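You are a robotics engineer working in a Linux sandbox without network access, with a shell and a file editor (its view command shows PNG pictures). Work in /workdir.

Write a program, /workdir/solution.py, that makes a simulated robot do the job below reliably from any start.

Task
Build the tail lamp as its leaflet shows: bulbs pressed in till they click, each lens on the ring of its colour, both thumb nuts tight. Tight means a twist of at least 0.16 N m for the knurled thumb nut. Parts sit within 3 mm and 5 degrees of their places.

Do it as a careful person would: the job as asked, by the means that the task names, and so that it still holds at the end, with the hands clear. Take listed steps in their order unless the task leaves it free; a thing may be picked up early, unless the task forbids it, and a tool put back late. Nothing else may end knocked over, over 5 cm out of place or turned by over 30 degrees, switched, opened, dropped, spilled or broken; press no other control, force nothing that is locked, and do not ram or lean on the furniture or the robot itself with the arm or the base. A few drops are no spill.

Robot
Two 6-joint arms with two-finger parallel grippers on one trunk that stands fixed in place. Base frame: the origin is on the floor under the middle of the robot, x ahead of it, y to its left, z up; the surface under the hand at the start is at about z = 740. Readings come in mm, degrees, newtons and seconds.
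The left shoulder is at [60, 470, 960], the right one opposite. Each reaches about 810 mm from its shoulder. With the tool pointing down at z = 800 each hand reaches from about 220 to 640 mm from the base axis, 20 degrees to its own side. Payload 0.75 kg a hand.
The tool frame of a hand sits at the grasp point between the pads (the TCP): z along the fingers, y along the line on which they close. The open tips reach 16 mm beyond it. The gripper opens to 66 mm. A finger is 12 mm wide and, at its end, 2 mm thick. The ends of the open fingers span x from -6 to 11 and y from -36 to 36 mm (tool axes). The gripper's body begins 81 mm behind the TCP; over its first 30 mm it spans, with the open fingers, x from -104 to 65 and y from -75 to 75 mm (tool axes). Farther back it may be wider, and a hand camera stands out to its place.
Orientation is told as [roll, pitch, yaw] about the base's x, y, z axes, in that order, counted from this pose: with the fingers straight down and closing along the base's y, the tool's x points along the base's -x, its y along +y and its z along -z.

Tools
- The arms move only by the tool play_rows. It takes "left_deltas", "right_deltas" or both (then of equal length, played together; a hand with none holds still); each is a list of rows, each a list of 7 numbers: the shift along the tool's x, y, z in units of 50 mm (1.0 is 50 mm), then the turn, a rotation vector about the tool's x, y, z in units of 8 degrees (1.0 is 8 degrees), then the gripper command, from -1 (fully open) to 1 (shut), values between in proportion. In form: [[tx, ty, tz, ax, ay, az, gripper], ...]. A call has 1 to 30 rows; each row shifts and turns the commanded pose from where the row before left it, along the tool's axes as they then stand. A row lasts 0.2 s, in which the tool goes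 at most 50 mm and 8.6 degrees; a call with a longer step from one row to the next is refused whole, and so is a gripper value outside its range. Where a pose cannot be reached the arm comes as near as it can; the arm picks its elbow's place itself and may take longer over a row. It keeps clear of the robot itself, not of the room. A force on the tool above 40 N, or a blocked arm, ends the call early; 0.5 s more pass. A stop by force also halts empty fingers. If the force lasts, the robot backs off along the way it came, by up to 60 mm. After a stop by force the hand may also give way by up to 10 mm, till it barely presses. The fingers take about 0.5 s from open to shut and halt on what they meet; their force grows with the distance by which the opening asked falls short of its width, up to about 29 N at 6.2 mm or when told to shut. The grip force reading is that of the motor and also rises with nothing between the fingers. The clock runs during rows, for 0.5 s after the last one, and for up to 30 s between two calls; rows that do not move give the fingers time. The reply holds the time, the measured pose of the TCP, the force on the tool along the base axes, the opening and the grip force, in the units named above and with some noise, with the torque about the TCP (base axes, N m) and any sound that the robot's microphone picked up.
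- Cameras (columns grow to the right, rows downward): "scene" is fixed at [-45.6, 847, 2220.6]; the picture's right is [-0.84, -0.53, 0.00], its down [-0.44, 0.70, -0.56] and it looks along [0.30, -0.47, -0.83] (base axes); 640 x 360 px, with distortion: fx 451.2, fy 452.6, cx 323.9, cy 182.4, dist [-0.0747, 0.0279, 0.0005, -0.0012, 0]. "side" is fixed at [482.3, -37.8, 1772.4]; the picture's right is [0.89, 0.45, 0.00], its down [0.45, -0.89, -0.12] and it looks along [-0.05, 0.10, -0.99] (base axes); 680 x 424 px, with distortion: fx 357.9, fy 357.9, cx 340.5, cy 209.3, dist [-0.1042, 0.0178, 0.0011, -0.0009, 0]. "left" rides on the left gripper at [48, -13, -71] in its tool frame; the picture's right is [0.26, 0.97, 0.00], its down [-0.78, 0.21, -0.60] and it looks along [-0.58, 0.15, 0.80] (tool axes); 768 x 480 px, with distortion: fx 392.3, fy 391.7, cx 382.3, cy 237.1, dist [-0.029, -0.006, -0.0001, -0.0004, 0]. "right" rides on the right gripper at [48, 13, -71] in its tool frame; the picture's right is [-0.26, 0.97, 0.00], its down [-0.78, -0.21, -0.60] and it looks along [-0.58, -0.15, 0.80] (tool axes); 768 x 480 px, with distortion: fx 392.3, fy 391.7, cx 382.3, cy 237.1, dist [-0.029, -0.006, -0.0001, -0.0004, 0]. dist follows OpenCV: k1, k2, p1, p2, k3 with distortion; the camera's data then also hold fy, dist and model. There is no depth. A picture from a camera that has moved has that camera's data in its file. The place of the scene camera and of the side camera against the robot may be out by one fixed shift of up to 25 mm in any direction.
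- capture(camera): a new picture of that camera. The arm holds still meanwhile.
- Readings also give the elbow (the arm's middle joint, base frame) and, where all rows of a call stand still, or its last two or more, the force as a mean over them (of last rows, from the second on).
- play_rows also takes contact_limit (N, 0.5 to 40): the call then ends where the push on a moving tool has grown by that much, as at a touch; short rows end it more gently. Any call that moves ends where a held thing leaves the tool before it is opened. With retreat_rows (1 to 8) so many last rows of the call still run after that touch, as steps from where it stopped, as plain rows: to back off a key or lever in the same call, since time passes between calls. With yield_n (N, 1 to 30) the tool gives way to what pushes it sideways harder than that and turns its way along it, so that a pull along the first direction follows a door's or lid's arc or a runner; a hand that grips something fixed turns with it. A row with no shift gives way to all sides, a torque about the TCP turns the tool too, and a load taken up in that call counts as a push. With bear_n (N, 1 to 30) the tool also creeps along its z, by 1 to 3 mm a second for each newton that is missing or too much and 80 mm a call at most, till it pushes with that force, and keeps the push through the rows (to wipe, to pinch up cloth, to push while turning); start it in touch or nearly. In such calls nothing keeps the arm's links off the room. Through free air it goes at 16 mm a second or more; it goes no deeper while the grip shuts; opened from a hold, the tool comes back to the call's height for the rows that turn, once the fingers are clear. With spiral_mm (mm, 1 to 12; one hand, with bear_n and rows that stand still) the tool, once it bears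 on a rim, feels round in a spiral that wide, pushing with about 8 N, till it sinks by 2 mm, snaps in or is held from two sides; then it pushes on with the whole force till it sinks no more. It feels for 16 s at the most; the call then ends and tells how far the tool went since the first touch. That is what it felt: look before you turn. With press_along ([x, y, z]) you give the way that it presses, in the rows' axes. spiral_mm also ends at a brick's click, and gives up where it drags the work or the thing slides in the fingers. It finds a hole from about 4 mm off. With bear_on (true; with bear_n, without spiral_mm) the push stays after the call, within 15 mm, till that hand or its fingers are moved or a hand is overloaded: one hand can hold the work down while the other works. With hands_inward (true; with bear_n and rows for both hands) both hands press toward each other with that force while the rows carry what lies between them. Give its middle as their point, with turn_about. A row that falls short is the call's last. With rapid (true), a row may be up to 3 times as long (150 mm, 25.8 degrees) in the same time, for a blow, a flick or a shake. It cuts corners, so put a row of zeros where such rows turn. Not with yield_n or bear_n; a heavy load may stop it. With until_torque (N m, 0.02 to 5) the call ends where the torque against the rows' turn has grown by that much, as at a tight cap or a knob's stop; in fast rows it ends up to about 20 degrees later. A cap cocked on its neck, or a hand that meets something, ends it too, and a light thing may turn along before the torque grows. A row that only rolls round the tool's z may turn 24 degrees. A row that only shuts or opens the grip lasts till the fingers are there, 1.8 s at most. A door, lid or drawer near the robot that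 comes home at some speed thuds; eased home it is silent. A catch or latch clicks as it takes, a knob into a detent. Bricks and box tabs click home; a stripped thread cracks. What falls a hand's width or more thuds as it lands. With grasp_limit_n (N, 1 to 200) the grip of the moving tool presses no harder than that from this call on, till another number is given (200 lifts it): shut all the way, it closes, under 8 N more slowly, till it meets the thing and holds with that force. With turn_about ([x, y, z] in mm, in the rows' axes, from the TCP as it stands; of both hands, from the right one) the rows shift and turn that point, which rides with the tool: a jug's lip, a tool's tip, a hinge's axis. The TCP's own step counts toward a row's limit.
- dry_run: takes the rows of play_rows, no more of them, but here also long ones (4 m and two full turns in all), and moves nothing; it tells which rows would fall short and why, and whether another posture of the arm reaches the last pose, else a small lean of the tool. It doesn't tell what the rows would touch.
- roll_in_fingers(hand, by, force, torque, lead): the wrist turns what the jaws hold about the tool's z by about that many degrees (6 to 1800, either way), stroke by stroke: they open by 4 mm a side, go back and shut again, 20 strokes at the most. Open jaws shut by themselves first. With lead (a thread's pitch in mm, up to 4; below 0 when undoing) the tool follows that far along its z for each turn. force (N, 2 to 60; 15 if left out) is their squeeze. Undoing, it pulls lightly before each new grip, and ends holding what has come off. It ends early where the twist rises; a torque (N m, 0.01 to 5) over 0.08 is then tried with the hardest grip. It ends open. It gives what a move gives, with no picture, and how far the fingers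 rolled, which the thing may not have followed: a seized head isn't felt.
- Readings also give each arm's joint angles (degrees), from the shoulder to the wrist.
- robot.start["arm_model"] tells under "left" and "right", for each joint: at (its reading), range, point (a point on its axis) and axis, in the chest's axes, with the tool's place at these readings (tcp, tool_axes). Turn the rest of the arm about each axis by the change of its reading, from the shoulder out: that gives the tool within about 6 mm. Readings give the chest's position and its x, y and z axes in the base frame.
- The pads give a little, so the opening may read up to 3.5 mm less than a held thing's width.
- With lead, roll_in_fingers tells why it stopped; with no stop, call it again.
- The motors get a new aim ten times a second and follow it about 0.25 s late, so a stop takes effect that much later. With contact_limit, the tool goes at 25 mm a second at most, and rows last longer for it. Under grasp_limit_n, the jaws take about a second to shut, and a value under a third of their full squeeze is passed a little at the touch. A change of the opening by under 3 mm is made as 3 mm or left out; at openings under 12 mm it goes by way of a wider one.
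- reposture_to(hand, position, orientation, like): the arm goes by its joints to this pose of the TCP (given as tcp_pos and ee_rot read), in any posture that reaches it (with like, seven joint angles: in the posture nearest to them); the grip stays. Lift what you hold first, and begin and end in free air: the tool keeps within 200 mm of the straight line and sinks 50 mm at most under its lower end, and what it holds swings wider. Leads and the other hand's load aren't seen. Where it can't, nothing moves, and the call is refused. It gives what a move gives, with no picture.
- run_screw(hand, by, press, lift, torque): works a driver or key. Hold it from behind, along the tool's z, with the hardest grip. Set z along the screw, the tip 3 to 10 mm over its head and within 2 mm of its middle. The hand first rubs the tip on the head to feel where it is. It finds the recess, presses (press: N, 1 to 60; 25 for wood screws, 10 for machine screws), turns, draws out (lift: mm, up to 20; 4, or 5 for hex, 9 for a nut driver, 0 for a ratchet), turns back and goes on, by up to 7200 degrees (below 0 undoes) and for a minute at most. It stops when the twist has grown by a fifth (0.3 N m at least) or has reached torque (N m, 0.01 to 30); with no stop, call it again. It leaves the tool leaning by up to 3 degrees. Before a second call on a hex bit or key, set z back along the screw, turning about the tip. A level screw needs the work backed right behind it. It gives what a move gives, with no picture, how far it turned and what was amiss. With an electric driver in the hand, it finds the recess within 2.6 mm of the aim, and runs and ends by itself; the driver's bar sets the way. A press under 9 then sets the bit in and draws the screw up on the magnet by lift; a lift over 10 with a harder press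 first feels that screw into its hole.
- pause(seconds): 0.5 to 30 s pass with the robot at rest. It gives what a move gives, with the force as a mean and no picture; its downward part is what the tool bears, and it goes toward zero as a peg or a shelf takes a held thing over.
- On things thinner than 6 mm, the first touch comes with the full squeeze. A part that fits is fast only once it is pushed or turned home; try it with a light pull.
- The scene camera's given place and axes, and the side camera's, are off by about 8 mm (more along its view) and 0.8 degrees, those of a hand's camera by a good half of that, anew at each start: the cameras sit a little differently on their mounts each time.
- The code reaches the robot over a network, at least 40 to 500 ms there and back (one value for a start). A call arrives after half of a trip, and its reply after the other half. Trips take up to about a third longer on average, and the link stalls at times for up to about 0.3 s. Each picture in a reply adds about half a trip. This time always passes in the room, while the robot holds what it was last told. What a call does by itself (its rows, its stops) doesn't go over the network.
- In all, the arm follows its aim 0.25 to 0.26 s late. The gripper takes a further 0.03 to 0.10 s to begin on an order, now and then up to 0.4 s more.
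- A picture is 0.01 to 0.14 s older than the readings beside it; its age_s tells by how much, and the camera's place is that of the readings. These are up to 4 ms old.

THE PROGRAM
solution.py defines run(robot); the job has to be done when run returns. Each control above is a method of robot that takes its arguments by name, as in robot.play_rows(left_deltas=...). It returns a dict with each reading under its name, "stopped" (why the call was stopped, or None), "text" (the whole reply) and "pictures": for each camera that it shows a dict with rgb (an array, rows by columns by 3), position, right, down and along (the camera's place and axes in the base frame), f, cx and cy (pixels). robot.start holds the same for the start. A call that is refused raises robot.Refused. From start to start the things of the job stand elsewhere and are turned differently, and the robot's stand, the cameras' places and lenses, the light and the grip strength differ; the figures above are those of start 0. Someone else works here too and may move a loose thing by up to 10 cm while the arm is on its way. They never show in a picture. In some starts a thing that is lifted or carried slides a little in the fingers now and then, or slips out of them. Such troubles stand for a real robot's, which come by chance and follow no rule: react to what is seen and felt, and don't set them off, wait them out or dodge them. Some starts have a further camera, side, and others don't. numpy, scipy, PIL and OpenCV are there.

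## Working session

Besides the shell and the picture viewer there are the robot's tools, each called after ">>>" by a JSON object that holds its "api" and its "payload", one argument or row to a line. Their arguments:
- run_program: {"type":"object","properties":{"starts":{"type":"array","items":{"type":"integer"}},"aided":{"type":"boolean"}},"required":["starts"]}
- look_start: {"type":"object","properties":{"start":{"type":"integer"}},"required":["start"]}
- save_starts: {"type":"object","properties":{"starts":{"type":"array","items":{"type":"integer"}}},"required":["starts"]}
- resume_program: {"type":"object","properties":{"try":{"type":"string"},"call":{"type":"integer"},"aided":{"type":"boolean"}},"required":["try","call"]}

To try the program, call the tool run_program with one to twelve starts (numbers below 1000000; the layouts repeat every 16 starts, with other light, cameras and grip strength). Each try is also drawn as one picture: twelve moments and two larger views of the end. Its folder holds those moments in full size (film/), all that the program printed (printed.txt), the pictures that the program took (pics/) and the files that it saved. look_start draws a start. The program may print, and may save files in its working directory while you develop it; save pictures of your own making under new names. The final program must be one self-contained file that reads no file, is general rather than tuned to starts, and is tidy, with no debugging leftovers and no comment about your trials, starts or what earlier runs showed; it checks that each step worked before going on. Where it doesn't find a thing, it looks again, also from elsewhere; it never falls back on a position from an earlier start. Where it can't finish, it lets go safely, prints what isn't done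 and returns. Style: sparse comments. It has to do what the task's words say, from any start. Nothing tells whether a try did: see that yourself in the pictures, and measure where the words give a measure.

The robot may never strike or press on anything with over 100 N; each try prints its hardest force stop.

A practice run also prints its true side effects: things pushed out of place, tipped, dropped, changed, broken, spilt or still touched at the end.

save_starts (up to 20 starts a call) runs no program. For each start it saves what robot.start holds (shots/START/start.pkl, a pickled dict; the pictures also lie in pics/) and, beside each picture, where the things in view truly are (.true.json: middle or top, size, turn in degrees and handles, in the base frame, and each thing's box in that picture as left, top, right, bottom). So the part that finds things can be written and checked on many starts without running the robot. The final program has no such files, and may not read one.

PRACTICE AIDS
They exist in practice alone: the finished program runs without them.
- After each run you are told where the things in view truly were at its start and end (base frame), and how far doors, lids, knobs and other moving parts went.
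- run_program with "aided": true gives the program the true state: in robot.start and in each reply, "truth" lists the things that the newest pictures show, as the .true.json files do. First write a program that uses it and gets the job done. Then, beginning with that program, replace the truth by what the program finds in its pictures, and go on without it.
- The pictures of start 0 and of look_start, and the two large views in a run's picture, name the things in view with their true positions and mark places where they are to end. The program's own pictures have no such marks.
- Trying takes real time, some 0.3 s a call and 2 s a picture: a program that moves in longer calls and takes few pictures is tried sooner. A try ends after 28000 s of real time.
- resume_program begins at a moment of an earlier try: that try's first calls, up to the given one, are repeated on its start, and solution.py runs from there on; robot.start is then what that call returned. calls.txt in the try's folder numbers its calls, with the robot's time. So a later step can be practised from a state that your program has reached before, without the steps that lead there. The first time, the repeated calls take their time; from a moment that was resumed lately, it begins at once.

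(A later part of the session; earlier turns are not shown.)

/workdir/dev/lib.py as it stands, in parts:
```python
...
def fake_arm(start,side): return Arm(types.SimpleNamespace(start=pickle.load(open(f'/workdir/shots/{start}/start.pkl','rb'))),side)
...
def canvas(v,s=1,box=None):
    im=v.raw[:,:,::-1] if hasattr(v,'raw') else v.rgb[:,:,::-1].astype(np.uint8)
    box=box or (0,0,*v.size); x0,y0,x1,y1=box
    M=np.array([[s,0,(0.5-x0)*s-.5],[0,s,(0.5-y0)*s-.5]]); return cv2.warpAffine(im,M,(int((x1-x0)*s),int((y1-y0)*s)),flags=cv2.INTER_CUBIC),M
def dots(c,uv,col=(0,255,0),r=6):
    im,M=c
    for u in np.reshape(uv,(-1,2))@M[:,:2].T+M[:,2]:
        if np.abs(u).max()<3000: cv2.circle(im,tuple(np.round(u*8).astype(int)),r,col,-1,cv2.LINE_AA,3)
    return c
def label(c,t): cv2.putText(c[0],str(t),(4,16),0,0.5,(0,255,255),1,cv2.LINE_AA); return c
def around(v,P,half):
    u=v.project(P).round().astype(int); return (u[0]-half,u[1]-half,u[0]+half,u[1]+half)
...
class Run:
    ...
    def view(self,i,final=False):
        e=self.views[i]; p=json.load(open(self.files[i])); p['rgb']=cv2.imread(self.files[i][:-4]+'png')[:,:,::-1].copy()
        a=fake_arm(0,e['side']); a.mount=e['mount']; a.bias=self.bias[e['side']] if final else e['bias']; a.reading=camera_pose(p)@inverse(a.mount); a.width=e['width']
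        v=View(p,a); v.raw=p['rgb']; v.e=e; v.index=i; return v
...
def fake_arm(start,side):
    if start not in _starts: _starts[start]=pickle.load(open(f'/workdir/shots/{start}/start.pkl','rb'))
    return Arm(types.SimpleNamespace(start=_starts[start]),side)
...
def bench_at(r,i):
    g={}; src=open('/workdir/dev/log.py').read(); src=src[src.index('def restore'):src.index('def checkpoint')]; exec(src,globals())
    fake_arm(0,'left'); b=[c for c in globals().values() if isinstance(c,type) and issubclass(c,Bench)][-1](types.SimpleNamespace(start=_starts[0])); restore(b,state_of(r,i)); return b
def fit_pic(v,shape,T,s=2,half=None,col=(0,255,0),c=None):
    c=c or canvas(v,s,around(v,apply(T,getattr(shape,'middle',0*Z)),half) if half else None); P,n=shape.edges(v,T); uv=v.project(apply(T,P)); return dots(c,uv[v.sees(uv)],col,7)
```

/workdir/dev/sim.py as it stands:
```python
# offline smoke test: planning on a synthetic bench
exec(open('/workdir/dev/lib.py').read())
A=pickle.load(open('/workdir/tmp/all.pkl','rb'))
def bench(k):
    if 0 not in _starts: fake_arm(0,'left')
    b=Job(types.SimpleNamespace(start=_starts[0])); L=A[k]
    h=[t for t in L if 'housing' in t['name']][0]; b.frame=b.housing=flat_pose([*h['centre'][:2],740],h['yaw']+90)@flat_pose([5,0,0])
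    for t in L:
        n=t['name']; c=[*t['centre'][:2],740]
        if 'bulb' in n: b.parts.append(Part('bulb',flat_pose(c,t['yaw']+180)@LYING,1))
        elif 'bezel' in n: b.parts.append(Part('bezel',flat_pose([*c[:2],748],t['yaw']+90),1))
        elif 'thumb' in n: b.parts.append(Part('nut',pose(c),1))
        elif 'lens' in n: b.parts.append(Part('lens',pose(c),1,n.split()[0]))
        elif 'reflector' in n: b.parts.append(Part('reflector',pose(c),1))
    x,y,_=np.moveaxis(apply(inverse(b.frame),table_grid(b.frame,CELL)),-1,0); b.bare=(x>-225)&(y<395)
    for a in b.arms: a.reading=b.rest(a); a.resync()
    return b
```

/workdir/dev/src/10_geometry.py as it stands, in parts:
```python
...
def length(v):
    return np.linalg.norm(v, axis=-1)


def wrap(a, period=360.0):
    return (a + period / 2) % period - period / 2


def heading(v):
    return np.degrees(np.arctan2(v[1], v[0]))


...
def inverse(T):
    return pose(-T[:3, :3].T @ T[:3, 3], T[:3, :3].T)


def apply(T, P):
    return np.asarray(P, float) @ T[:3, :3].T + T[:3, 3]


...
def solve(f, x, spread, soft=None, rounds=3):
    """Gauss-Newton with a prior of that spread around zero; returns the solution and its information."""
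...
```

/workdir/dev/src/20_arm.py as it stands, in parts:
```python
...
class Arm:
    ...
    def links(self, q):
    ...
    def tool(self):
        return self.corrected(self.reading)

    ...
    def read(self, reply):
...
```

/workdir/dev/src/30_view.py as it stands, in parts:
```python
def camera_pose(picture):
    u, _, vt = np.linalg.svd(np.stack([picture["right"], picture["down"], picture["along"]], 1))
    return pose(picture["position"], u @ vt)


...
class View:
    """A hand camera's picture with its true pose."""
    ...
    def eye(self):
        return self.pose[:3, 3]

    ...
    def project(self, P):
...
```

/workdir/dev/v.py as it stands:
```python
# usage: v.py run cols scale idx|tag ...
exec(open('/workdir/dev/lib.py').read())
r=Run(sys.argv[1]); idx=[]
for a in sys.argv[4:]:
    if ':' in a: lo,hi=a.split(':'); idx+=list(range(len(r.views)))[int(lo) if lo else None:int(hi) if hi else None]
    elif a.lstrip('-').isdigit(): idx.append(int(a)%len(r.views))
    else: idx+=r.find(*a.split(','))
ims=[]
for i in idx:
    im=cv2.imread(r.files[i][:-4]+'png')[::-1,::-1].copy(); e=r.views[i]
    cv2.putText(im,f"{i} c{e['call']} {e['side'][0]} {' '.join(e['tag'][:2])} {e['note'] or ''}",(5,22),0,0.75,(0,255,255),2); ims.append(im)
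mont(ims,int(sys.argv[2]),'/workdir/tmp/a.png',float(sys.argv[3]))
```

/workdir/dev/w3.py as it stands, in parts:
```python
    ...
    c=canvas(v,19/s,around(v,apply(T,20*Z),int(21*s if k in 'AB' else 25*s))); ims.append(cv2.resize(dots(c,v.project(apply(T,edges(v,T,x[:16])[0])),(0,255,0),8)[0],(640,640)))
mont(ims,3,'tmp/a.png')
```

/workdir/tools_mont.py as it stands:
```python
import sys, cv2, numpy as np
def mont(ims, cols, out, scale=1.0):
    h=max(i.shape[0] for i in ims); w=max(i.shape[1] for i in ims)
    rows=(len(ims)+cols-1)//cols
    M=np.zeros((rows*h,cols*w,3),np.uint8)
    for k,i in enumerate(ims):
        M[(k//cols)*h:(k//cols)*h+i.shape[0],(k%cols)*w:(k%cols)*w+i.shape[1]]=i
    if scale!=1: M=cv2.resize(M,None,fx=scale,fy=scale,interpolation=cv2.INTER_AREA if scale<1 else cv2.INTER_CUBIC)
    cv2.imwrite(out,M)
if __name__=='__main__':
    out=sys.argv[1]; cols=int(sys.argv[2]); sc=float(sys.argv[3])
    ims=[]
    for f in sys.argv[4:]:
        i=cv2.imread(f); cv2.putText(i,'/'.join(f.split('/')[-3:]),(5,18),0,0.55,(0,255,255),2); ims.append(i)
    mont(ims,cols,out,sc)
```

>>> {"api": "run_program", "payload": {
  "starts": [0,9,10]
}}

```text
start 0: the program ran to its end; ended at 482 s after 294 calls; force stops 0; side effects: tl bulb2 is still touched; picture: runs/012_start0/film.png
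truly, at the start (base frame, mm): tail lamp housing middle [496.0, 61.0, 757.0], turned -92.0 degrees; lamp reflector middle [423.0, 276.0, 750.0], turned 88.0 degrees; orange lens middle [574.0, -297.0, 765.0], turned 123.0 degrees; lamp reflector middle [515.0, 296.0, 750.0], turned -14.0 degrees; red lens middle [330.0, -144.0, 765.0], turned 9.0 degrees; lamp reflector middle [603.0, 305.0, 750.0], turned 42.0 degrees; white lens middle [427.0, -238.0, 765.0], turned 146.0 degrees; chrome bezel middle [612.0, 57.0, 752.0], turned -92.0 degrees; wedge bulb middle [444.0, 404.0, 750.0], turned 142.0 degrees; wedge bulb middle [524.0, 369.0, 750.0], turned -45.0 degrees; wedge bulb middle [321.0, 137.0, 750.0], turned 105.0 degrees; knurled thumb nut middle [401.0, -114.0, 747.0], turned -56.0 degrees; knurled thumb nut middle [411.0, 27.0, 747.0], turned 27.0 degrees
truly, at the end (base frame, mm): tail lamp housing middle [499.0, 58.0, 757.0], turned -93.0 degrees; lamp reflector middle [507.0, 57.0, 766.0], turned 43.0 degrees; orange lens middle [574.0, -297.0, 765.0], turned 123.0 degrees; lamp reflector middle [510.0, 129.0, 766.0], turned -26.0 degrees; red lens middle [330.0, -144.0, 765.0], turned 9.0 degrees; lamp reflector middle [504.0, -14.0, 766.0], turned 42.0 degrees; white lens middle [427.0, -238.0, 765.0], turned 146.0 degrees; chrome bezel middle [612.0, 57.0, 752.0], turned -92.0 degrees; wedge bulb middle [506.0, 58.0, 779.0], turned -92.0 degrees; wedge bulb middle [510.0, 130.0, 779.0], turned -92.0 degrees; wedge bulb middle [321.0, 137.0, 822.0], turned -84.0 degrees; knurled thumb nut middle [401.0, -114.0, 747.0], turned -56.0 degrees; knurled thumb nut middle [411.0, 27.0, 747.0], turned 27.0 degrees; dirty filter middle [492.0, -454.0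, 762.0], turned -89.0 degrees; wing nut middle [455.0, -628.0, 873.0], turned -92.0 degrees; air cleaner lid middle [453.0, -688.0, 866.0], turned -92.0 degrees
    raise Trouble(f"the {part} does not sit well in the fingers")
<run_path>.Trouble: the bulb does not sit well in the fingers
calls 294 pictures 82 clock 481.7 real 428 cpu 32

start 9: the program ran to its end; ended at 373 s after 276 calls; force stops 0; side effects: tl bulb2 is still touched; picture: runs/012_start9/film.png
truly, at the start (base frame, mm): tail lamp housing middle [399.0, -6.0, 757.0], turned -89.0 degrees; lamp reflector middle [268.0, 192.0, 750.0], turned -93.0 degrees; orange lens middle [439.0, -234.0, 765.0], turned -99.0 degrees; lamp reflector middle [347.0, 248.0, 750.0], turned -60.0 degrees; red lens middle [410.0, -375.0, 765.0], turned 9.0 degrees; lamp reflector middle [493.0, 219.0, 750.0], turned 56.0 degrees; white lens middle [313.0, -296.0, 765.0], turned -82.0 degrees; chrome bezel middle [521.0, -3.0, 752.0], turned -89.0 degrees; wedge bulb middle [428.0, 275.0, 750.0], turned 101.0 degrees; wedge bulb middle [242.0, -181.0, 750.0], turned 114.0 degrees; wedge bulb middle [255.0, 284.0, 750.0], turned 160.0 degrees; knurled thumb nut middle [305.0, -70.0, 747.0], turned 25.0 degrees; knurled thumb nut middle [238.0, -18.0, 747.0], turned 172.0 degrees; kit box leaflet middle [660.0, -370.0, 873.0], turned 91.0 degrees; dirty filter middle [432.0, -520.0, 762.0], turned -86.0 degrees
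truly, at the end (base frame, mm): tail lamp housing middle [402.0, -7.0, 757.0], turned -89.0 degrees; lamp reflector middle [408.0, 65.0, 766.0], turned -93.0 degrees; orange lens middle [439.0, -234.0, 765.0], turned -99.0 degrees; lamp reflector middle [409.0, -80.0, 766.0], turned -1.0 degrees; red lens middle [410.0, -375.0, 765.0], turned 9.0 degrees; lamp reflector middle [409.0, -8.0, 766.0], turned -65.0 degrees; white lens middle [313.0, -296.0, 765.0], turned -82.0 degrees; chrome bezel middle [521.0, -3.0, 752.0], turned -89.0 degrees; wedge bulb middle [408.0, 65.0, 779.0], turned -90.0 degrees; wedge bulb middle [409.0, -7.0, 779.0], turned -92.0 degrees; wedge bulb middle [289.0, -27.0, 822.0], turned -176.0 degrees; knurled thumb nut middle [305.0, -70.0, 747.0], turned 25.0 degrees; knurled thumb nut middle [238.0, -18.0, 747.0], turned 172.0 degrees; dirty filter middle [432.0, -520.0, 762.0], turned -86.0 degrees; wing nut middle [405.0, -696.0, 873.0], turned -89.0 degrees; air cleaner lid middle [406.0, -756.0, 866.0], turned -89.0 degrees
    raise Trouble(f"the {part} does not sit well in the fingers")
<run_path>.Trouble: the bulb does not sit well in the fingers
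calls 276 pictures 81 clock 372.7 real 366 cpu 31

start 10: the program ran to its end; ended at 815 s after 464 calls; force stops 0; side effects: tl lens red is still touched; picture: runs/012_start10/film.png
truly, at the start (base frame, mm): tail lamp housing middle [434.0, 15.0, 757.0], turned -89.0 degrees; lamp reflector middle [308.0, 381.0, 750.0], turned -30.0 degrees; orange lens middle [316.0, -347.0, 765.0], turned -20.0 degrees; lamp reflector middle [430.0, 331.0, 750.0], turned 14.0 degrees; red lens middle [324.0, -110.0, 765.0], turned 134.0 degrees; lamp reflector middle [552.0, 370.0, 750.0], turned -144.0 degrees; white lens middle [435.0, -283.0, 765.0], turned 77.0 degrees; chrome bezel middle [544.0, 54.0, 752.0], turned -89.0 degrees; wedge bulb middle [530.0, 262.0, 750.0], turned 27.0 degrees; wedge bulb middle [473.0, 243.0, 750.0], turned 92.0 degrees; wedge bulb middle [408.0, -179.0, 750.0], turned 146.0 degrees; knurled thumb nut middle [407.0, 248.0, 747.0], turned -162.0 degrees; knurled thumb nut middle [517.0, -213.0, 747.0], turned 66.0 degrees; tail lamp leaflet middle [752.0, 181.0, 873.0], turned -81.0 degrees; dirty filter middle [456.0, -463.0, 762.0], turned -86.0 degrees
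truly, at the end (base frame, mm): tail lamp housing middle [438.0, 14.0, 757.0], turned -89.0 degrees; lamp reflector middle [444.0, 87.0, 766.0], turned -59.0 degrees; orange lens middle [444.0, 87.0, 781.0], turned -80.0 degrees; lamp reflector middle [444.0, 14.0, 766.0], turned -33.0 degrees; red lens middle [443.0, 13.0, 799.0], turned 177.0 degrees; lamp reflector middle [446.0, -58.0, 766.0], turned 126.0 degrees; white lens middle [435.0, -283.0, 765.0], turned 77.0 degrees; chrome bezel middle [544.0, 54.0, 752.0], turned -89.0 degrees; wedge bulb middle [446.0, -58.0, 779.0], turned 91.0 degrees; wedge bulb middle [445.0, 14.0, 779.0], turned 91.0 degrees; wedge bulb middle [443.0, 86.0, 779.0], turned -88.0 degrees; knurled thumb nut middle [407.0, 248.0, 747.0], turned -162.0 degrees; knurled thumb nut middle [517.0, -213.0, 747.0], turned 66.0 degrees; tail lamp leaflet middle [752.0, 181.0, 873.0], turned -81.0 degrees; kit box leaflet middle [684.0, -313.0, 873.0], turned 91.0 degrees
truly, parts that move: blue kit box left back ear turns from 90 (shut) to 0 (open) degrees: 0 at the start, 0 to 0 on the way, 0 at the end
    raise Trouble(f"the {arm.load} did not go in")
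<run_path>.Trouble: the red lens did not go in
calls 464 pictures 102 clock 814.7 real 718 cpu 33
```

```bash
cd /workdir; grep -v "^  view" runs/012_start10/out.txt | cut -c1-130 | awk '/fit_bulb \(72/{p=1} /fit_bulb \(0/{p=0} /lens/{if($1=="##")p=1} p' | head -150
```

```text
## fit_bulb (72.0,)
   plans [(-99.0, np.float64(1.0)), (5.3, np.float64(1.0)), (-0.4, np.float64(0.96))]
   spot bulb None 0.0 0.96 [ 0.39 -0.02  0.  ]
   spot bulb None 0.0 1.0 [0.28 0.08 0.  ]
   grasp error [ 0.07 -0.25 -0.94  0.39 -0.14  0.01] [-0.5  0.3  0.3]
   width 4.2 [-1.14 -1.54 -0.03]
   in hand 0.81 [-0.07 -0.81  0.07 -0.42  1.12 -0.35]
   meeting 29.94356301404773 77.50372186371226 [330.   0. 960.] [0.43 0.75 0.5 ]
   in hand 0.8 [ 0.17 -0.35 -0.04  0.39 -0.91 -0.12]
   seen 0.91 [-0.35  1.43 -0.29  0.08  0.19 -0.19]
   seen 0.88 [ 0.09 -0.04  0.42 -0.08 -0.04  0.12]
   width 18.5 [ 0.09  0.58 -0.11]
   in hand 0.96 [ 0.09 -0.2  -0.05 -0.15 -0.38  0.37]
   lamp 1 0.79 [-0.11 -0.3  -0.07 -0.01 -0.02  0.16]
   in hand 0.97 [ 0.12  0.08  0.29  0.    0.59 -0.12]
   lamp 1 0.85 [ 0.23 -0.27  0.2   0.03 -0.    0.02]
   entry [-0.29  0.19  0.96 -0.05  0.06 -0.05] [ 0.  -0.2  0. ]
   down [ 0.71  0.17  8.76  0.23 -0.25 -0.01] [-0.1 -0.7  3.1]
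   down [-0.22 -0.    4.52  0.02 -0.13  0.1 ] [-0.2 -0.7  1.5]
   down [ 0.02  0.03  1.92  0.11 -0.22 -0.08] [-1.9  0.6  5.8]
   down [ 0.49 -0.2   1.83  0.11 -0.32 -0.09] [-2.7  3.4  8.5]
   press 6 [ 0.39 -0.1  -0.4   0.01  0.   -0.2 ] [ 0.53 -0.92 12.86]
   press 9 [ 0.29  0.1  -0.4   0.01  0.01 -0.2 ] [ 0.28 -0.41 12.72]
   [234] heard: ['heard: snap']
   press 12 [ 0.09  0.29 -1.1  -0.    0.   -0.01] [ 2.46 -3.02 15.58]
   lamp 1 0.88 [ 0.3   0.05  0.21  0.02 -0.   -0.17]
   seated 0.77 [-0.26  0.    0.32  0.12  0.29 -0.  ]
## fit_round ('lens', 72.0, 'orange')
   plans [(3.5, np.float64(0.96))]
   right lean 35.00000000016366 yaw 47.85635383216683
   spot orange lens orange 0.86 0.86 [ 0.73 -0.64  0.  ]
   spot orange lens orange 0.84 0.84 [-0.14 -0.1   0.  ]
   grasp error [ 0.29 -0.53  0.79  0.09  0.11  0.34] [ 0.1  0.2 -0.3]
   width 55.2 [ 0.74 -0.33  0.07]
   in hand 0.91 [-0.09 -0.43 -0.2  -1.47 -0.35  0.44]
   lamp 1 0.87 [ 0.5  -0.02 -0.04 -0.    0.   -0.27]
   in hand 0.88 [-0.04  0.26 -0.06  0.73  0.72  0.2 ]
   lamp 1 0.92 [-0.44  0.06  0.07  0.01  0.    0.3 ]
   entry [-0.51 -0.31 -1.32 -0.14 -0.26  0.18] [-0.4 -0.6  0.8]
   down [ 1.18  0.48 19.93  0.3  -0.01 -0.21] [ 0.3 -0.5  0.2]
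   down [ 0.74  0.35 15.62  0.18  0.01 -0.15] [-0.1 -0.1  1.1]
   down [ 0.73  0.64 11.72  0.25 -0.05 -0.13] [ 0.5 -0.4  1.2]
   down [ 0.87  0.05  7.13  0.01 -0.16 -0.1 ] [-0.7 -0.7  1.2]
   down [ 0.84 -0.04  2.11 -0.04 -0.2   0.06] [-0.3 -0.5  0.8]
   down [ 1.24  0.79  0.7   0.16 -0.28  0.13] [-2.7 -4.2  4.9]
   lamp 1 0.9 [ 0.14  0.26  0.4   0.    0.01 -0.  ]
   seated 0.93 [ 0.08  0.22  0.63 -0.05 -0.16 -0.  ]
## fit_round ('lens', 0.0, 'red')
   plans [(4.7, np.float64(0.99))]
   right lean 20.000000000314866 yaw 51.28450180207499
   spot red lens red 0.86 0.86 [-0.26  0.28  0.  ]
   spot red lens red 0.81 0.84 [-0.02 -0.1   0.  ]
   grasp error [-0.72 -0.68  0.24 -0.97 -0.14 -0.15] [ 1.6  1.  -0.7]
   width 55.0 [ 0.33  0.81 -0.06]
   in hand 0.92 [ 0.21  0.22 -0.03 -0.11  0.66  0.  ]
   lamp 1 0.84 [ 0.04 -0.56  0.05 -0.   -0.01  0.05]
   in hand 0.95 [ 5.85 -0.14 -1.52  0.21 -2.53  0.09]
   lamp 1 0.72 [-0.07  0.15  0.32  0.   -0.01 -0.1 ]
   entry [-0.26 -0.2  -1.3  -0.11  0.05 -0.09] [1.1 0.5 0.1]
   down [ 0.7  -0.56 19.71 -0.22 -0.13  0.1 ] [-1.7 -3.1  1.7]
   down [ 2.39  1.51 19.06  0.39 -0.52 -0.34] [-0.6 -0.1  3.8]
   in hand 0.92 [-0.09  0.04 -0.25 -0.07  0.61  0.22]
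   lamp 1 0.71 [ 0.28  0.03  0.26  0.01  0.01 -0.2 ]
   entry [-1.07 -0.15  0.47 -0.21  0.26  0.06] [ 1.6  1.9 -1.1]
   down [ 1.17  0.24 20.03  0.29 -0.32 -0.04] [-1.3 -1.7 -0.2]
   down [ 1.3   0.27 18.81  0.06 -0.13 -0.16] [-1.6 -2.7  1.5]
   in hand 0.91 [ 0.09  0.09  0.01  0.18 -0.46  0.01]
   lamp 1 0.76 [ 0.04  0.12  0.54  0.01  0.01 -0.32]
   entry [-0.3   0.12  0.08  0.01  0.03 -0.08] [ 0.9  0.4 -1.8]
   down [-0.68 -0.8  19.01 -0.08  0.04  0.1 ] [-3.7 -3.8  2.2]
   down [ 0.8   1.1  18.61  0.28 -0.15  0.14] [-4.4 -4.2  3.5]
   in hand 0.93 [ 0.06 -0.12  0.05 -0.42 -0.16  0.62]
   lamp 1 0.78 [ 0.25  0.06  0.46  0.01  0.01 -0.01]
   entry [-0.43 -0.04 -1.29 -0.01  0.26  0.31] [ 0.5 -1.3 -1.7]
   down [ 0.36  1.06 19.86  0.29 -0.24 -0.31] [-0.9  0.3  1.5]
   down [ 0.93  2.01 18.78  0.52 -0.43 -0.19] [0.1 0.2 2.8]
   in hand 0.92 [ 0.15  0.02  0.07  0.09 -0.56 -0.92]
   lamp 1 0.79 [ 0.42 -0.06  0.27  0.01  0.01 -0.07]
   entry [-0.44 -1.5  -0.45 -0.32  0.21 -0.18] [ 0.2  0.9 -0.3]
   down [ 0.28  1.11 18.54  0.11 -0.15  0.26] [-2.4 -2.9  2. ]
   down [ 1.15  1.79 16.79  0.37 -0.49 -0.14] [0.7 1.7 2.5]
Traceback (most recent call last):
  File "solution.py", line 1465, in logged
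    job(Proxy(robot))
    ~~~^^^^^^^^^^^^^^
  File "solution.py", line 1502, in job
    for y in SOCKETS[::-1]: attempt(b.fit_round, 'lens', y, b.ring_colours()[y])
                            ~~~~~~~^^^^^^^^^^^^^^^^^^^^^^^^^^^^^^^^^^^^^^^^^^^^^
  File "solution.py", line 1497, in attempt
    f(*a)
    ~^^^^
  File "solution.py", line 1400, in fit_round
    seat = self.insert(arm, target, seat)
  File "solution.py", line 1315, in insert
    raise Trouble(f"the {arm.load} did not go in")
<run_path>.Trouble: the red lens did not go in
```

```bash
cd /workdir; for k in 0 9; do grep -B14 Traceback runs/012_start$k/out.txt | cut -c1-130; done; grep -h "heard\|seated\|stopped" runs/012_start*/out.txt | cut -c1-100
```

```text
   press 15 [-0.49  0.45 -1.16 -0.01  0.2  -0.  ] [ 2.08 -1.36 17.26]
  view 78 c284 l check_seated fit_bulb
   lamp 1 0.81 [ 0.79 -0.95  0.12  0.   -0.03  0.01]
   seated 0.64 [-0.38 -0.15 -0.13  0.02  0.19 -0.  ]
## fit_bulb (-72.0,)
   plans [(4.2, np.float64(0.95))]
  view 79 c286 l take fit_bulb
   spot bulb None 0.95 0.95 [-0.23 -0.15  0.  ]
  view 80 c288 l take fit_bulb
   spot bulb None 0.95 0.95 [ 0.36 -0.56  0.  ]
   grasp error [ 0.87  0.3  -0.99  0.26 -0.34 -0.43] [ 0.3 -0.6 -1.3]
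   width 4.3 [-0.37 -0.04 -0.49]
  view 81 c294 l look_at_load pass_over
   in hand 0.06 [ -0.22  -4.32 -18.62  11.54   2.44   0.1 ]
Traceback (most recent call last):
Traceback (most recent call last):
```

```bash
cd /workdir; cat > dev/h.py <<'E'
# usage: h.py cols scale run:idx ...   overlays the state after that view
exec(open('/workdir/dev/lib.py').read())
ims=[]
for a in sys.argv[3:]:
    name,i=a.split(':'); r=Run(name); i=int(i)%len(r.views); v=r.view(i); b=bench_at(r,min(i+1,len(r.views)-1)); arm=getattr(b,v.e['side']); c=canvas(v)
    if not arm.load: arm=getattr(bench_at(r,i),v.e['side'])
    if arm.load: fit_pic(v,arm.load.shape,v.tool@arm.held,c=c)
    b0=bench_at(r,i); b.lamp=b0.lamp
    fit_pic(v,b.lamp,b.housing,c=c,col=(255,255,0))
    im=c[0][::-1,::-1].copy(); cv2.putText(im,f"{name[-4:]} {i} c{v.e['call']} {v.e['tag'][1]}",(5,22),0,0.7,(0,255,255),2); ims.append(im)
mont(ims,int(sys.argv[1]),'tmp/a.png',float(sys.argv[2]))
E
python dev/h.py 3 0.8 012_start0:81 012_start9:80 012_start10:96 012_start10:97 012_start10:98 012_start10:101
```

```text
(no output)
```

View /workdir/tmp/a.png

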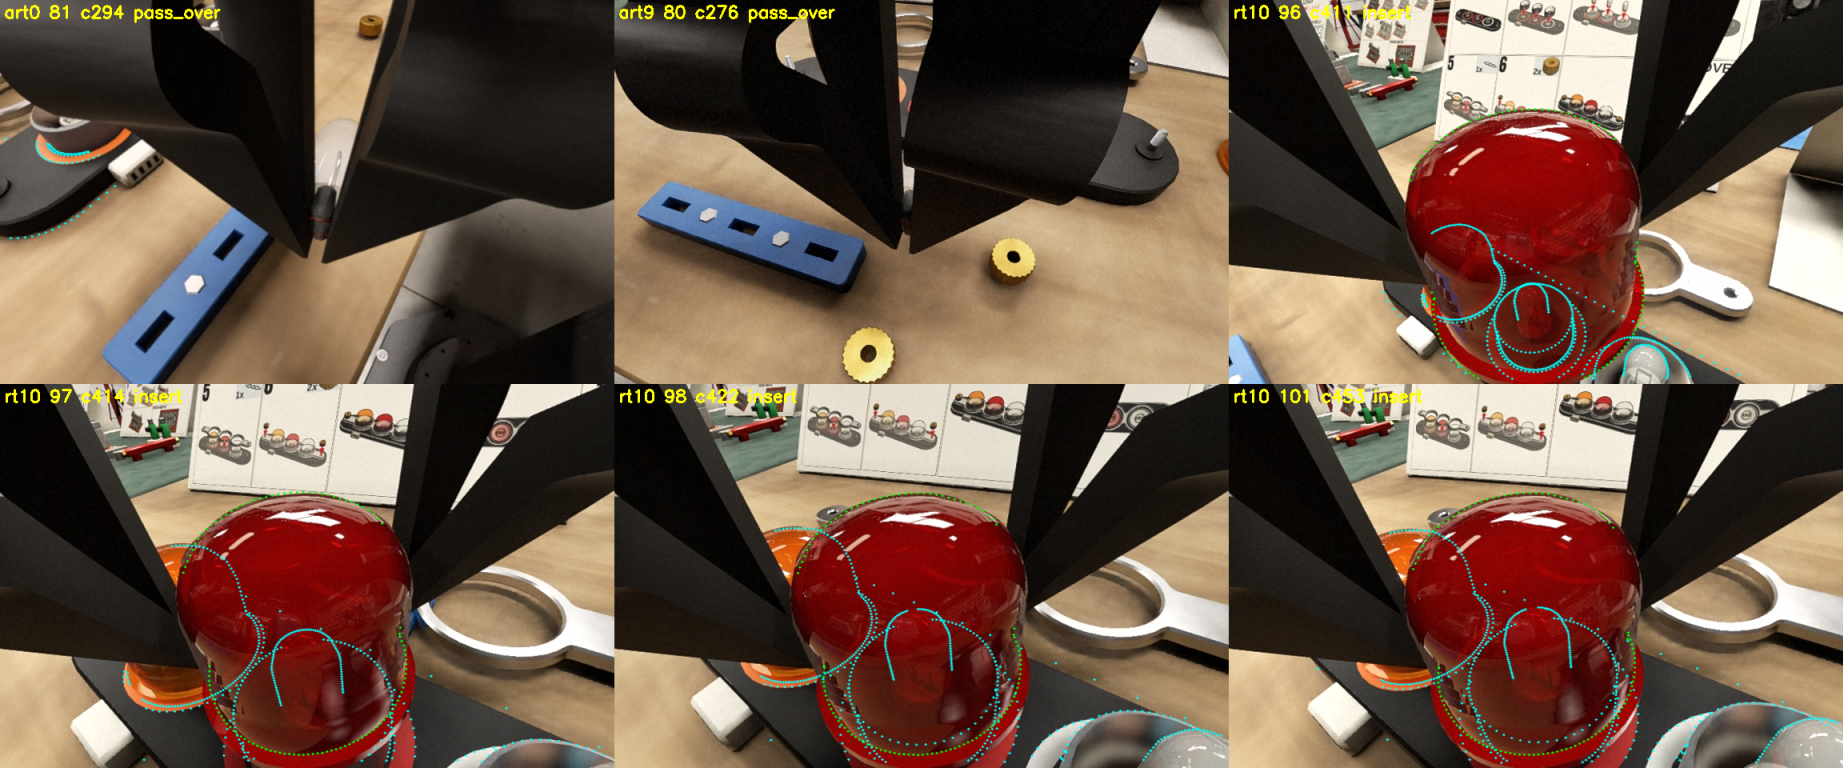

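```bash
cd /workdir; cat > dev/j1.py <<'E'
exec(open('/workdir/dev/lib.py').read())
def levers(a,q):
    def pts(q):
        e,w,T=a.links(q); return np.array([e[2],w[2],T[2,2]*100,T[2,0]*100])
    return np.array([(pts(q+0.1*e)-pts(q))/np.radians(0.1) for e in np.eye(6)])/100
def data(name,side):
    r=Run(name); a=fake_arm(0,side)
    return [(j[6]-j[10],j[5]-j[6],levers(a,j[6]),j[6]) for j in r.joints if j[1]==side and j[2] in('move','settle') and length(j[7])<4.5 and j[3] not in ('let_go',) and j[4]<14]
def robust(A,y):
    w=np.ones(len(y))
    for _ in range(8): c=np.linalg.solve(A.T@(A*w[:,None])+1e-3*np.eye(A.shape[1]),A.T@(w*y)); e=y-A@c; w=1/(1+(e/.25)**2)
    return c,1.48*np.median(np.abs(e))
if __name__=='__main__':
  D={(n,s):data(n,s) for n in sys.argv[1:] for s in ('left','right')}
  for k in range(6):
    for key,rows in D.items():
        R=[x for x in rows if abs(x[0][k])>0.4]; y=np.array([x[1][k] for x in R]); sg=np.array([np.sign(x[0][k]) for x in R]); L=np.array([x[2][k] for x in R])
        g={1:(L[:,0]+L[:,1])*.5+.5*L[:,2],2:L[:,1]+1.0*L[:,2]}.get(k,L[:,2])
        A=np.c_[np.ones(len(y)),sg,g,sg*np.abs(g)] if k in (1,2) else np.c_[np.ones(len(y)),sg] if k==0 else np.c_[np.ones(len(y)),sg,g,L[:,3]]
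        c,s=robust(A,y); print(f'q{k}',key[0][-3:],key[1][0],len(y),c,f'{s:.2f}','g',np.percentile(g,[10,90]))
E
python dev/j1.py 012_start0 012_start9 012_start10
```

```text
q0 rt0 l 22 [0.02 0.08] 0.10 g [0. 0.]
q0 rt0 r 9 [ 0.01 -0.06] 0.08 g [-0.  0.]
q0 rt9 l 19 [0.02 0.15] 0.26 g [0. 0.]
q0 rt9 r 15 [0.   0.12] 0.13 g [0. 0.]
q0 t10 l 25 [-0.06  0.12] 0.11 g [0. 0.]
q0 t10 r 22 [-0.06  0.1 ] 0.08 g [0. 0.]
q1 rt0 l 53 [0.65 0.65 0.4  0.05] 0.13 g [-4.3  -2.73]
q1 rt0 r 11 [-0.19 -0.32  0.17  0.32] 0.07 g [-4.13 -0.97]
q1 rt9 l 43 [0.65 0.64 0.37 0.06] 0.13 g [-4.18 -1.98]
q1 rt9 r 19 [0.22 0.39 0.29 0.13] 0.14 g [-4.36 -1.65]
q1 t10 l 51 [0.68 0.3  0.43 0.15] 0.12 g [-4.11 -2.05]
q1 t10 r 41 [0.58 0.53 0.37 0.09] 0.11 g [-4.47 -2.11]
q2 rt0 l 44 [-0.23  0.08 -0.19  0.14] 0.29 g [-3.15 -2.34]
q2 rt0 r 11 [ 2.54 -1.47  0.79  0.66] 0.18 g [-3.13 -2.67]
q2 rt9 l 42 [-0.15 -0.57 -0.09  0.43] 0.37 g [-3.22 -1.99]
q2 rt9 r 17 [ 0.33  0.49  0.06 -0.03] 0.26 g [-3.33 -2.  ]
q2 t10 l 46 [-0.32 -0.45 -0.29  0.34] 0.26 g [-3.19 -2.12]
q2 t10 r 32 [-0.09 -0.23 -0.13  0.25] 0.36 g [-3.28 -2.14]
q3 rt0 l 43 [0.16 0.08 0.22 0.5 ] 0.19 g [-0.21  0.6 ]
q3 rt0 r 12 [-0.24  0.    0.1   0.05] 0.12 g [-0.15  0.19]
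q3 rt9 l 29 [-0.3   0.18 -0.12  0.21] 0.24 g [-0.14  0.58]
q3 rt9 r 15 [ 0.42  0.12 -0.12  0.07] 0.32 g [-0.39  0.4 ]
q3 t10 l 62 [-0.05  0.05  0.48  0.15] 0.42 g [-0.27  0.42]
q3 t10 r 50 [ 0.06 -0.02  0.42  0.04] 0.19 g [-0.22  0.61]
q4 rt0 l 64 [ 0.36  0.18  1.12 -0.52] 0.23 g [-0.31 -0.01]
q4 rt0 r 12 [-0.18  0.03  0.66  0.32] 0.20 g [-0.1   0.03]
q4 rt9 l 56 [-0.07  0.22  1.7   0.06] 0.23 g [-0.22  0.09]
q4 rt9 r 20 [-0.18  0.2   0.33  0.08] 0.21 g [-0.34  0.27]
q4 t10 l 71 [-0.29  0.12  0.39 -0.06] 0.30 g [-0.25  0.1 ]
q4 t10 r 51 [-0.39  0.09  1.05  0.32] 0.20 g [-0.35  0.06]
q5 rt0 l 34 [-0.04  0.03  0.   -0.34] 0.27 g [0. 0.]
q5 rt0 r 10 [ 0.09 -0.03 -0.    0.06] 0.14 g [-0.  0.]
q5 rt9 l 29 [ 0.08  0.07 -0.    0.26] 0.21 g [0. 0.]
q5 rt9 r 15 [-0.12  0.33  0.    0.45] 0.28 g [0. 0.]
q5 t10 l 48 [ 0.09  0.12  0.   -0.02] 0.33 g [-0.  0.]
q5 t10 r 45 [-0.02  0.06  0.   -0.53] 0.31 g [0. 0.]
```

```bash
cd /workdir; python - <<'E'
exec(open('/workdir/dev/sim.py').read())
print([t for t in A[0] if 'leaflet' in t['name']][0])
for k in range(16):
    b=bench(k); H=inverse(b.frame); z=[p for p in b.parts if p.kind=='bezel'][0]
    print(k,b.frame[:2,3].round(),'bezel',apply(H,z.spot)[:2].round(),[(t['name'][:4],apply(H,t['centre'])[:2].round(),round(wrap(t['yaw']+90-heading(b.frame[:3,0]),180)),np.round(t['size'])) for t in A[k] if 'leaflet' in t['name']])
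E
```

```text
Traceback (most recent call last):
  File "<stdin>", line 2, in <module>
IndexError: list index out of range
```

View /workdir/start0/pics/000_scene.png

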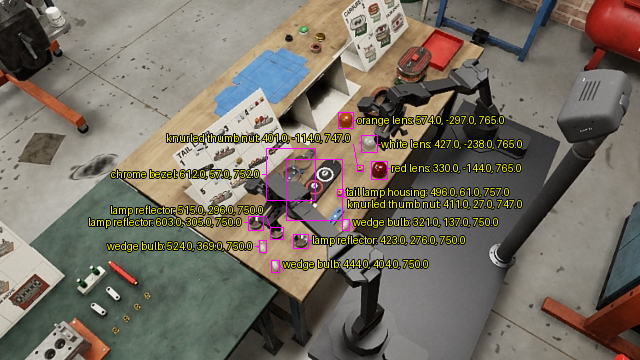

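```bash
cd /workdir; python - <<'E'
exec(open('/workdir/dev/sim.py').read())
for k in range(16):
    b=bench(k); H=inverse(b.frame); z=[p for p in b.parts if p.kind=='bezel'][0]
    print(k,b.frame[:2,3].round(),'bezel',apply(H,z.spot)[:2].round(),[(t['name'][:4],apply(H,t['centre'])[:2].round(),round(wrap(t['yaw']+90-heading(b.frame[:3,0]),180)),np.round(t['size'])) for t in A[k] if 'leaflet' in t['name']])
E
```

```text
0 [501.  61.] bezel [111.   0.] []
1 [482. -10.] bezel [101.   7.] []
2 [412.   1.] bezel [119. -15.] [('kit ', array([ 243., -388.]), -1, array([420., 193., 265.]))]
3 [455.  28.] bezel [119.  -7.] []
4 [487. -51.] bezel [99. 52.] []
5 [424. 106.] bezel [99. 18.] [('tail', array([281., 161.]), 7, array([420., 193., 265.]))]
6 [496. 126.] bezel [116. -12.] []
7 [420.  26.] bezel [109. 110.] [('kit ', array([ 229., -264.]), -2, array([420., 193., 265.]))]
8 [427. -55.] bezel [97. -6.] [('kit ', array([ 233., -375.]), 1, array([420., 193., 265.]))]
9 [404.  -6.] bezel [117.   1.] [('kit ', array([ 250., -368.]), 0, array([420., 193., 265.]))]
10 [439.  15.] bezel [106.  37.] [('tail', array([316., 160.]), 8, array([420., 193., 265.]))]
11 [416.  53.] bezel [107.  -7.] [('tail', array([288., 120.]), 10, array([420., 193., 265.])), ('kit ', array([ 247., -374.]), 1, array([420., 193., 265.]))]
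12 [ 470. -107.] bezel [117.  -1.] []
13 [397. 104.] bezel [108.  -5.] [('tail', array([259., 100.]), -1, array([420., 193., 265.]))]
14 [451.  65.] bezel [103. -27.] []
15 [413. -24.] bezel [118. -10.] [('kit ', array([ 248., -379.]), 0, array([420., 193., 265.]))]
```

```bash
cd /workdir; python - <<'E'
exec(open('/workdir/dev/sim.py').read())
import json
p=json.load(open('start0/pics/000_side.json')); b=bench(0)
K=np.array([[p['f'],0,p['cx']],[0,p['fy'],p['cy']],[0,0,1]]); T=camera_pose(p)
for uv,z in (((400,290),740),((480,150),740),((490,342),1005),((575,180),1005)):
    f=cv2.undistortPoints(np.array([[uv]],float),K,np.array(p['dist'])).ravel(); d=T[:3,:3]@[*f,1]; P=T[:3,3]+d*(z-T[2,3])/d[2]; print(apply(inverse(b.frame),P))
E
python dev/v.py 012_start10 3 0.6 find_bezel 64 65 66 89 90
```

```text
[ 186.61 -113.47    0.  ]
[207.88 369.5    0.  ]
[ 358.63 -115.1   265.  ]
[378.45 299.28 265.  ]
```

View /workdir/tmp/a.png

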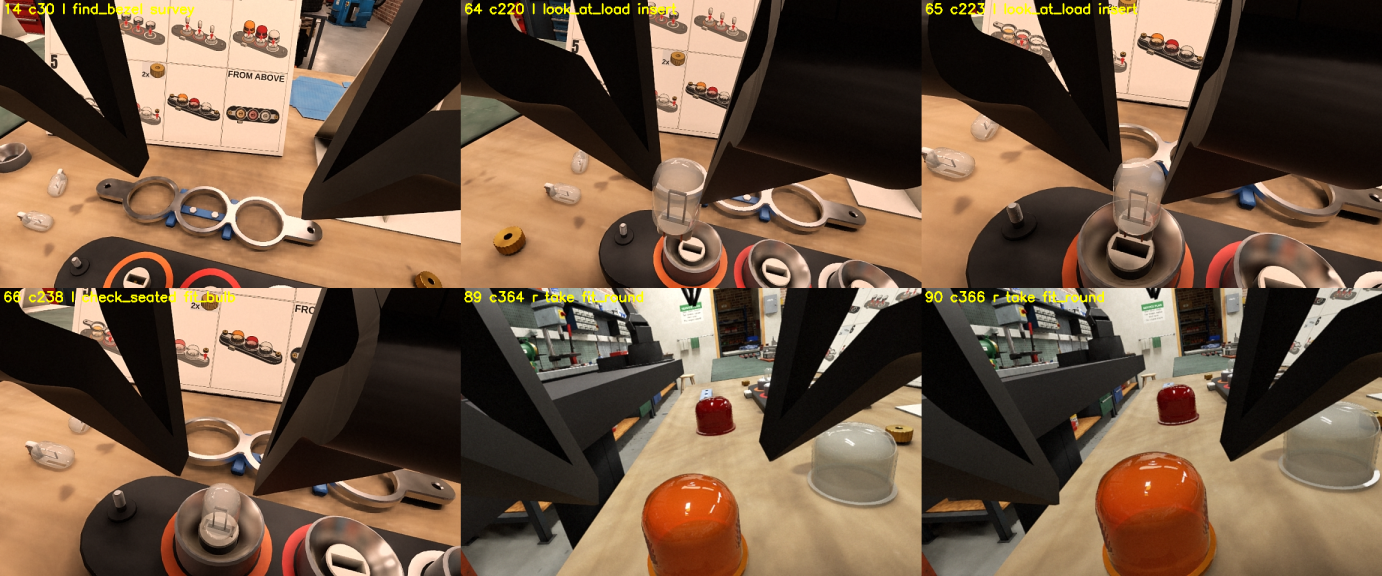

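```bash
cd /workdir; ls shots | tr '\n' ' '; python - <<'E'
exec(open('/workdir/dev/sim.py').read())
import json
ims=[]
for k in (12,4,8,1,7,9):
    for s in (k,k+16,k+32):
        f=glob.glob(f'shots/{s}/pics/*side.png')
        if f: break
    else: s=k; f=glob.glob(f'shots/{s}/pics/*scene.png')
    p=json.load(open(f[0][:-3]+'json')); p['rgb']=cv2.imread(f[0])[:,:,::-1].copy(); b=bench(k)
    a=fake_arm(0,'left'); v=View(p,a); v.pose=camera_pose(p); v.raw=p['rgb']
    c=canvas(v,2.2,around(v,apply(b.frame,[190,-250,60]),130))
    for z,col in ((0,(0,0,255)),(265,(0,255,0))): dots(c,v.project(apply(b.frame,[[150,y,z] for y in range(-500,1,20)])),col,12)
    dots(c,v.project(apply(b.frame,[[x,-150,0] for x in range(100,300,20)])),(255,0,0),12)
    ims.append(label(c,f'{s} {f[0][-9:]}')[0])
mont(ims,3,'tmp/a.png',0.9)
E
```

```text
0 1 10 11 12 13 14 15 2 3 4 5 6 7 8 9 
```

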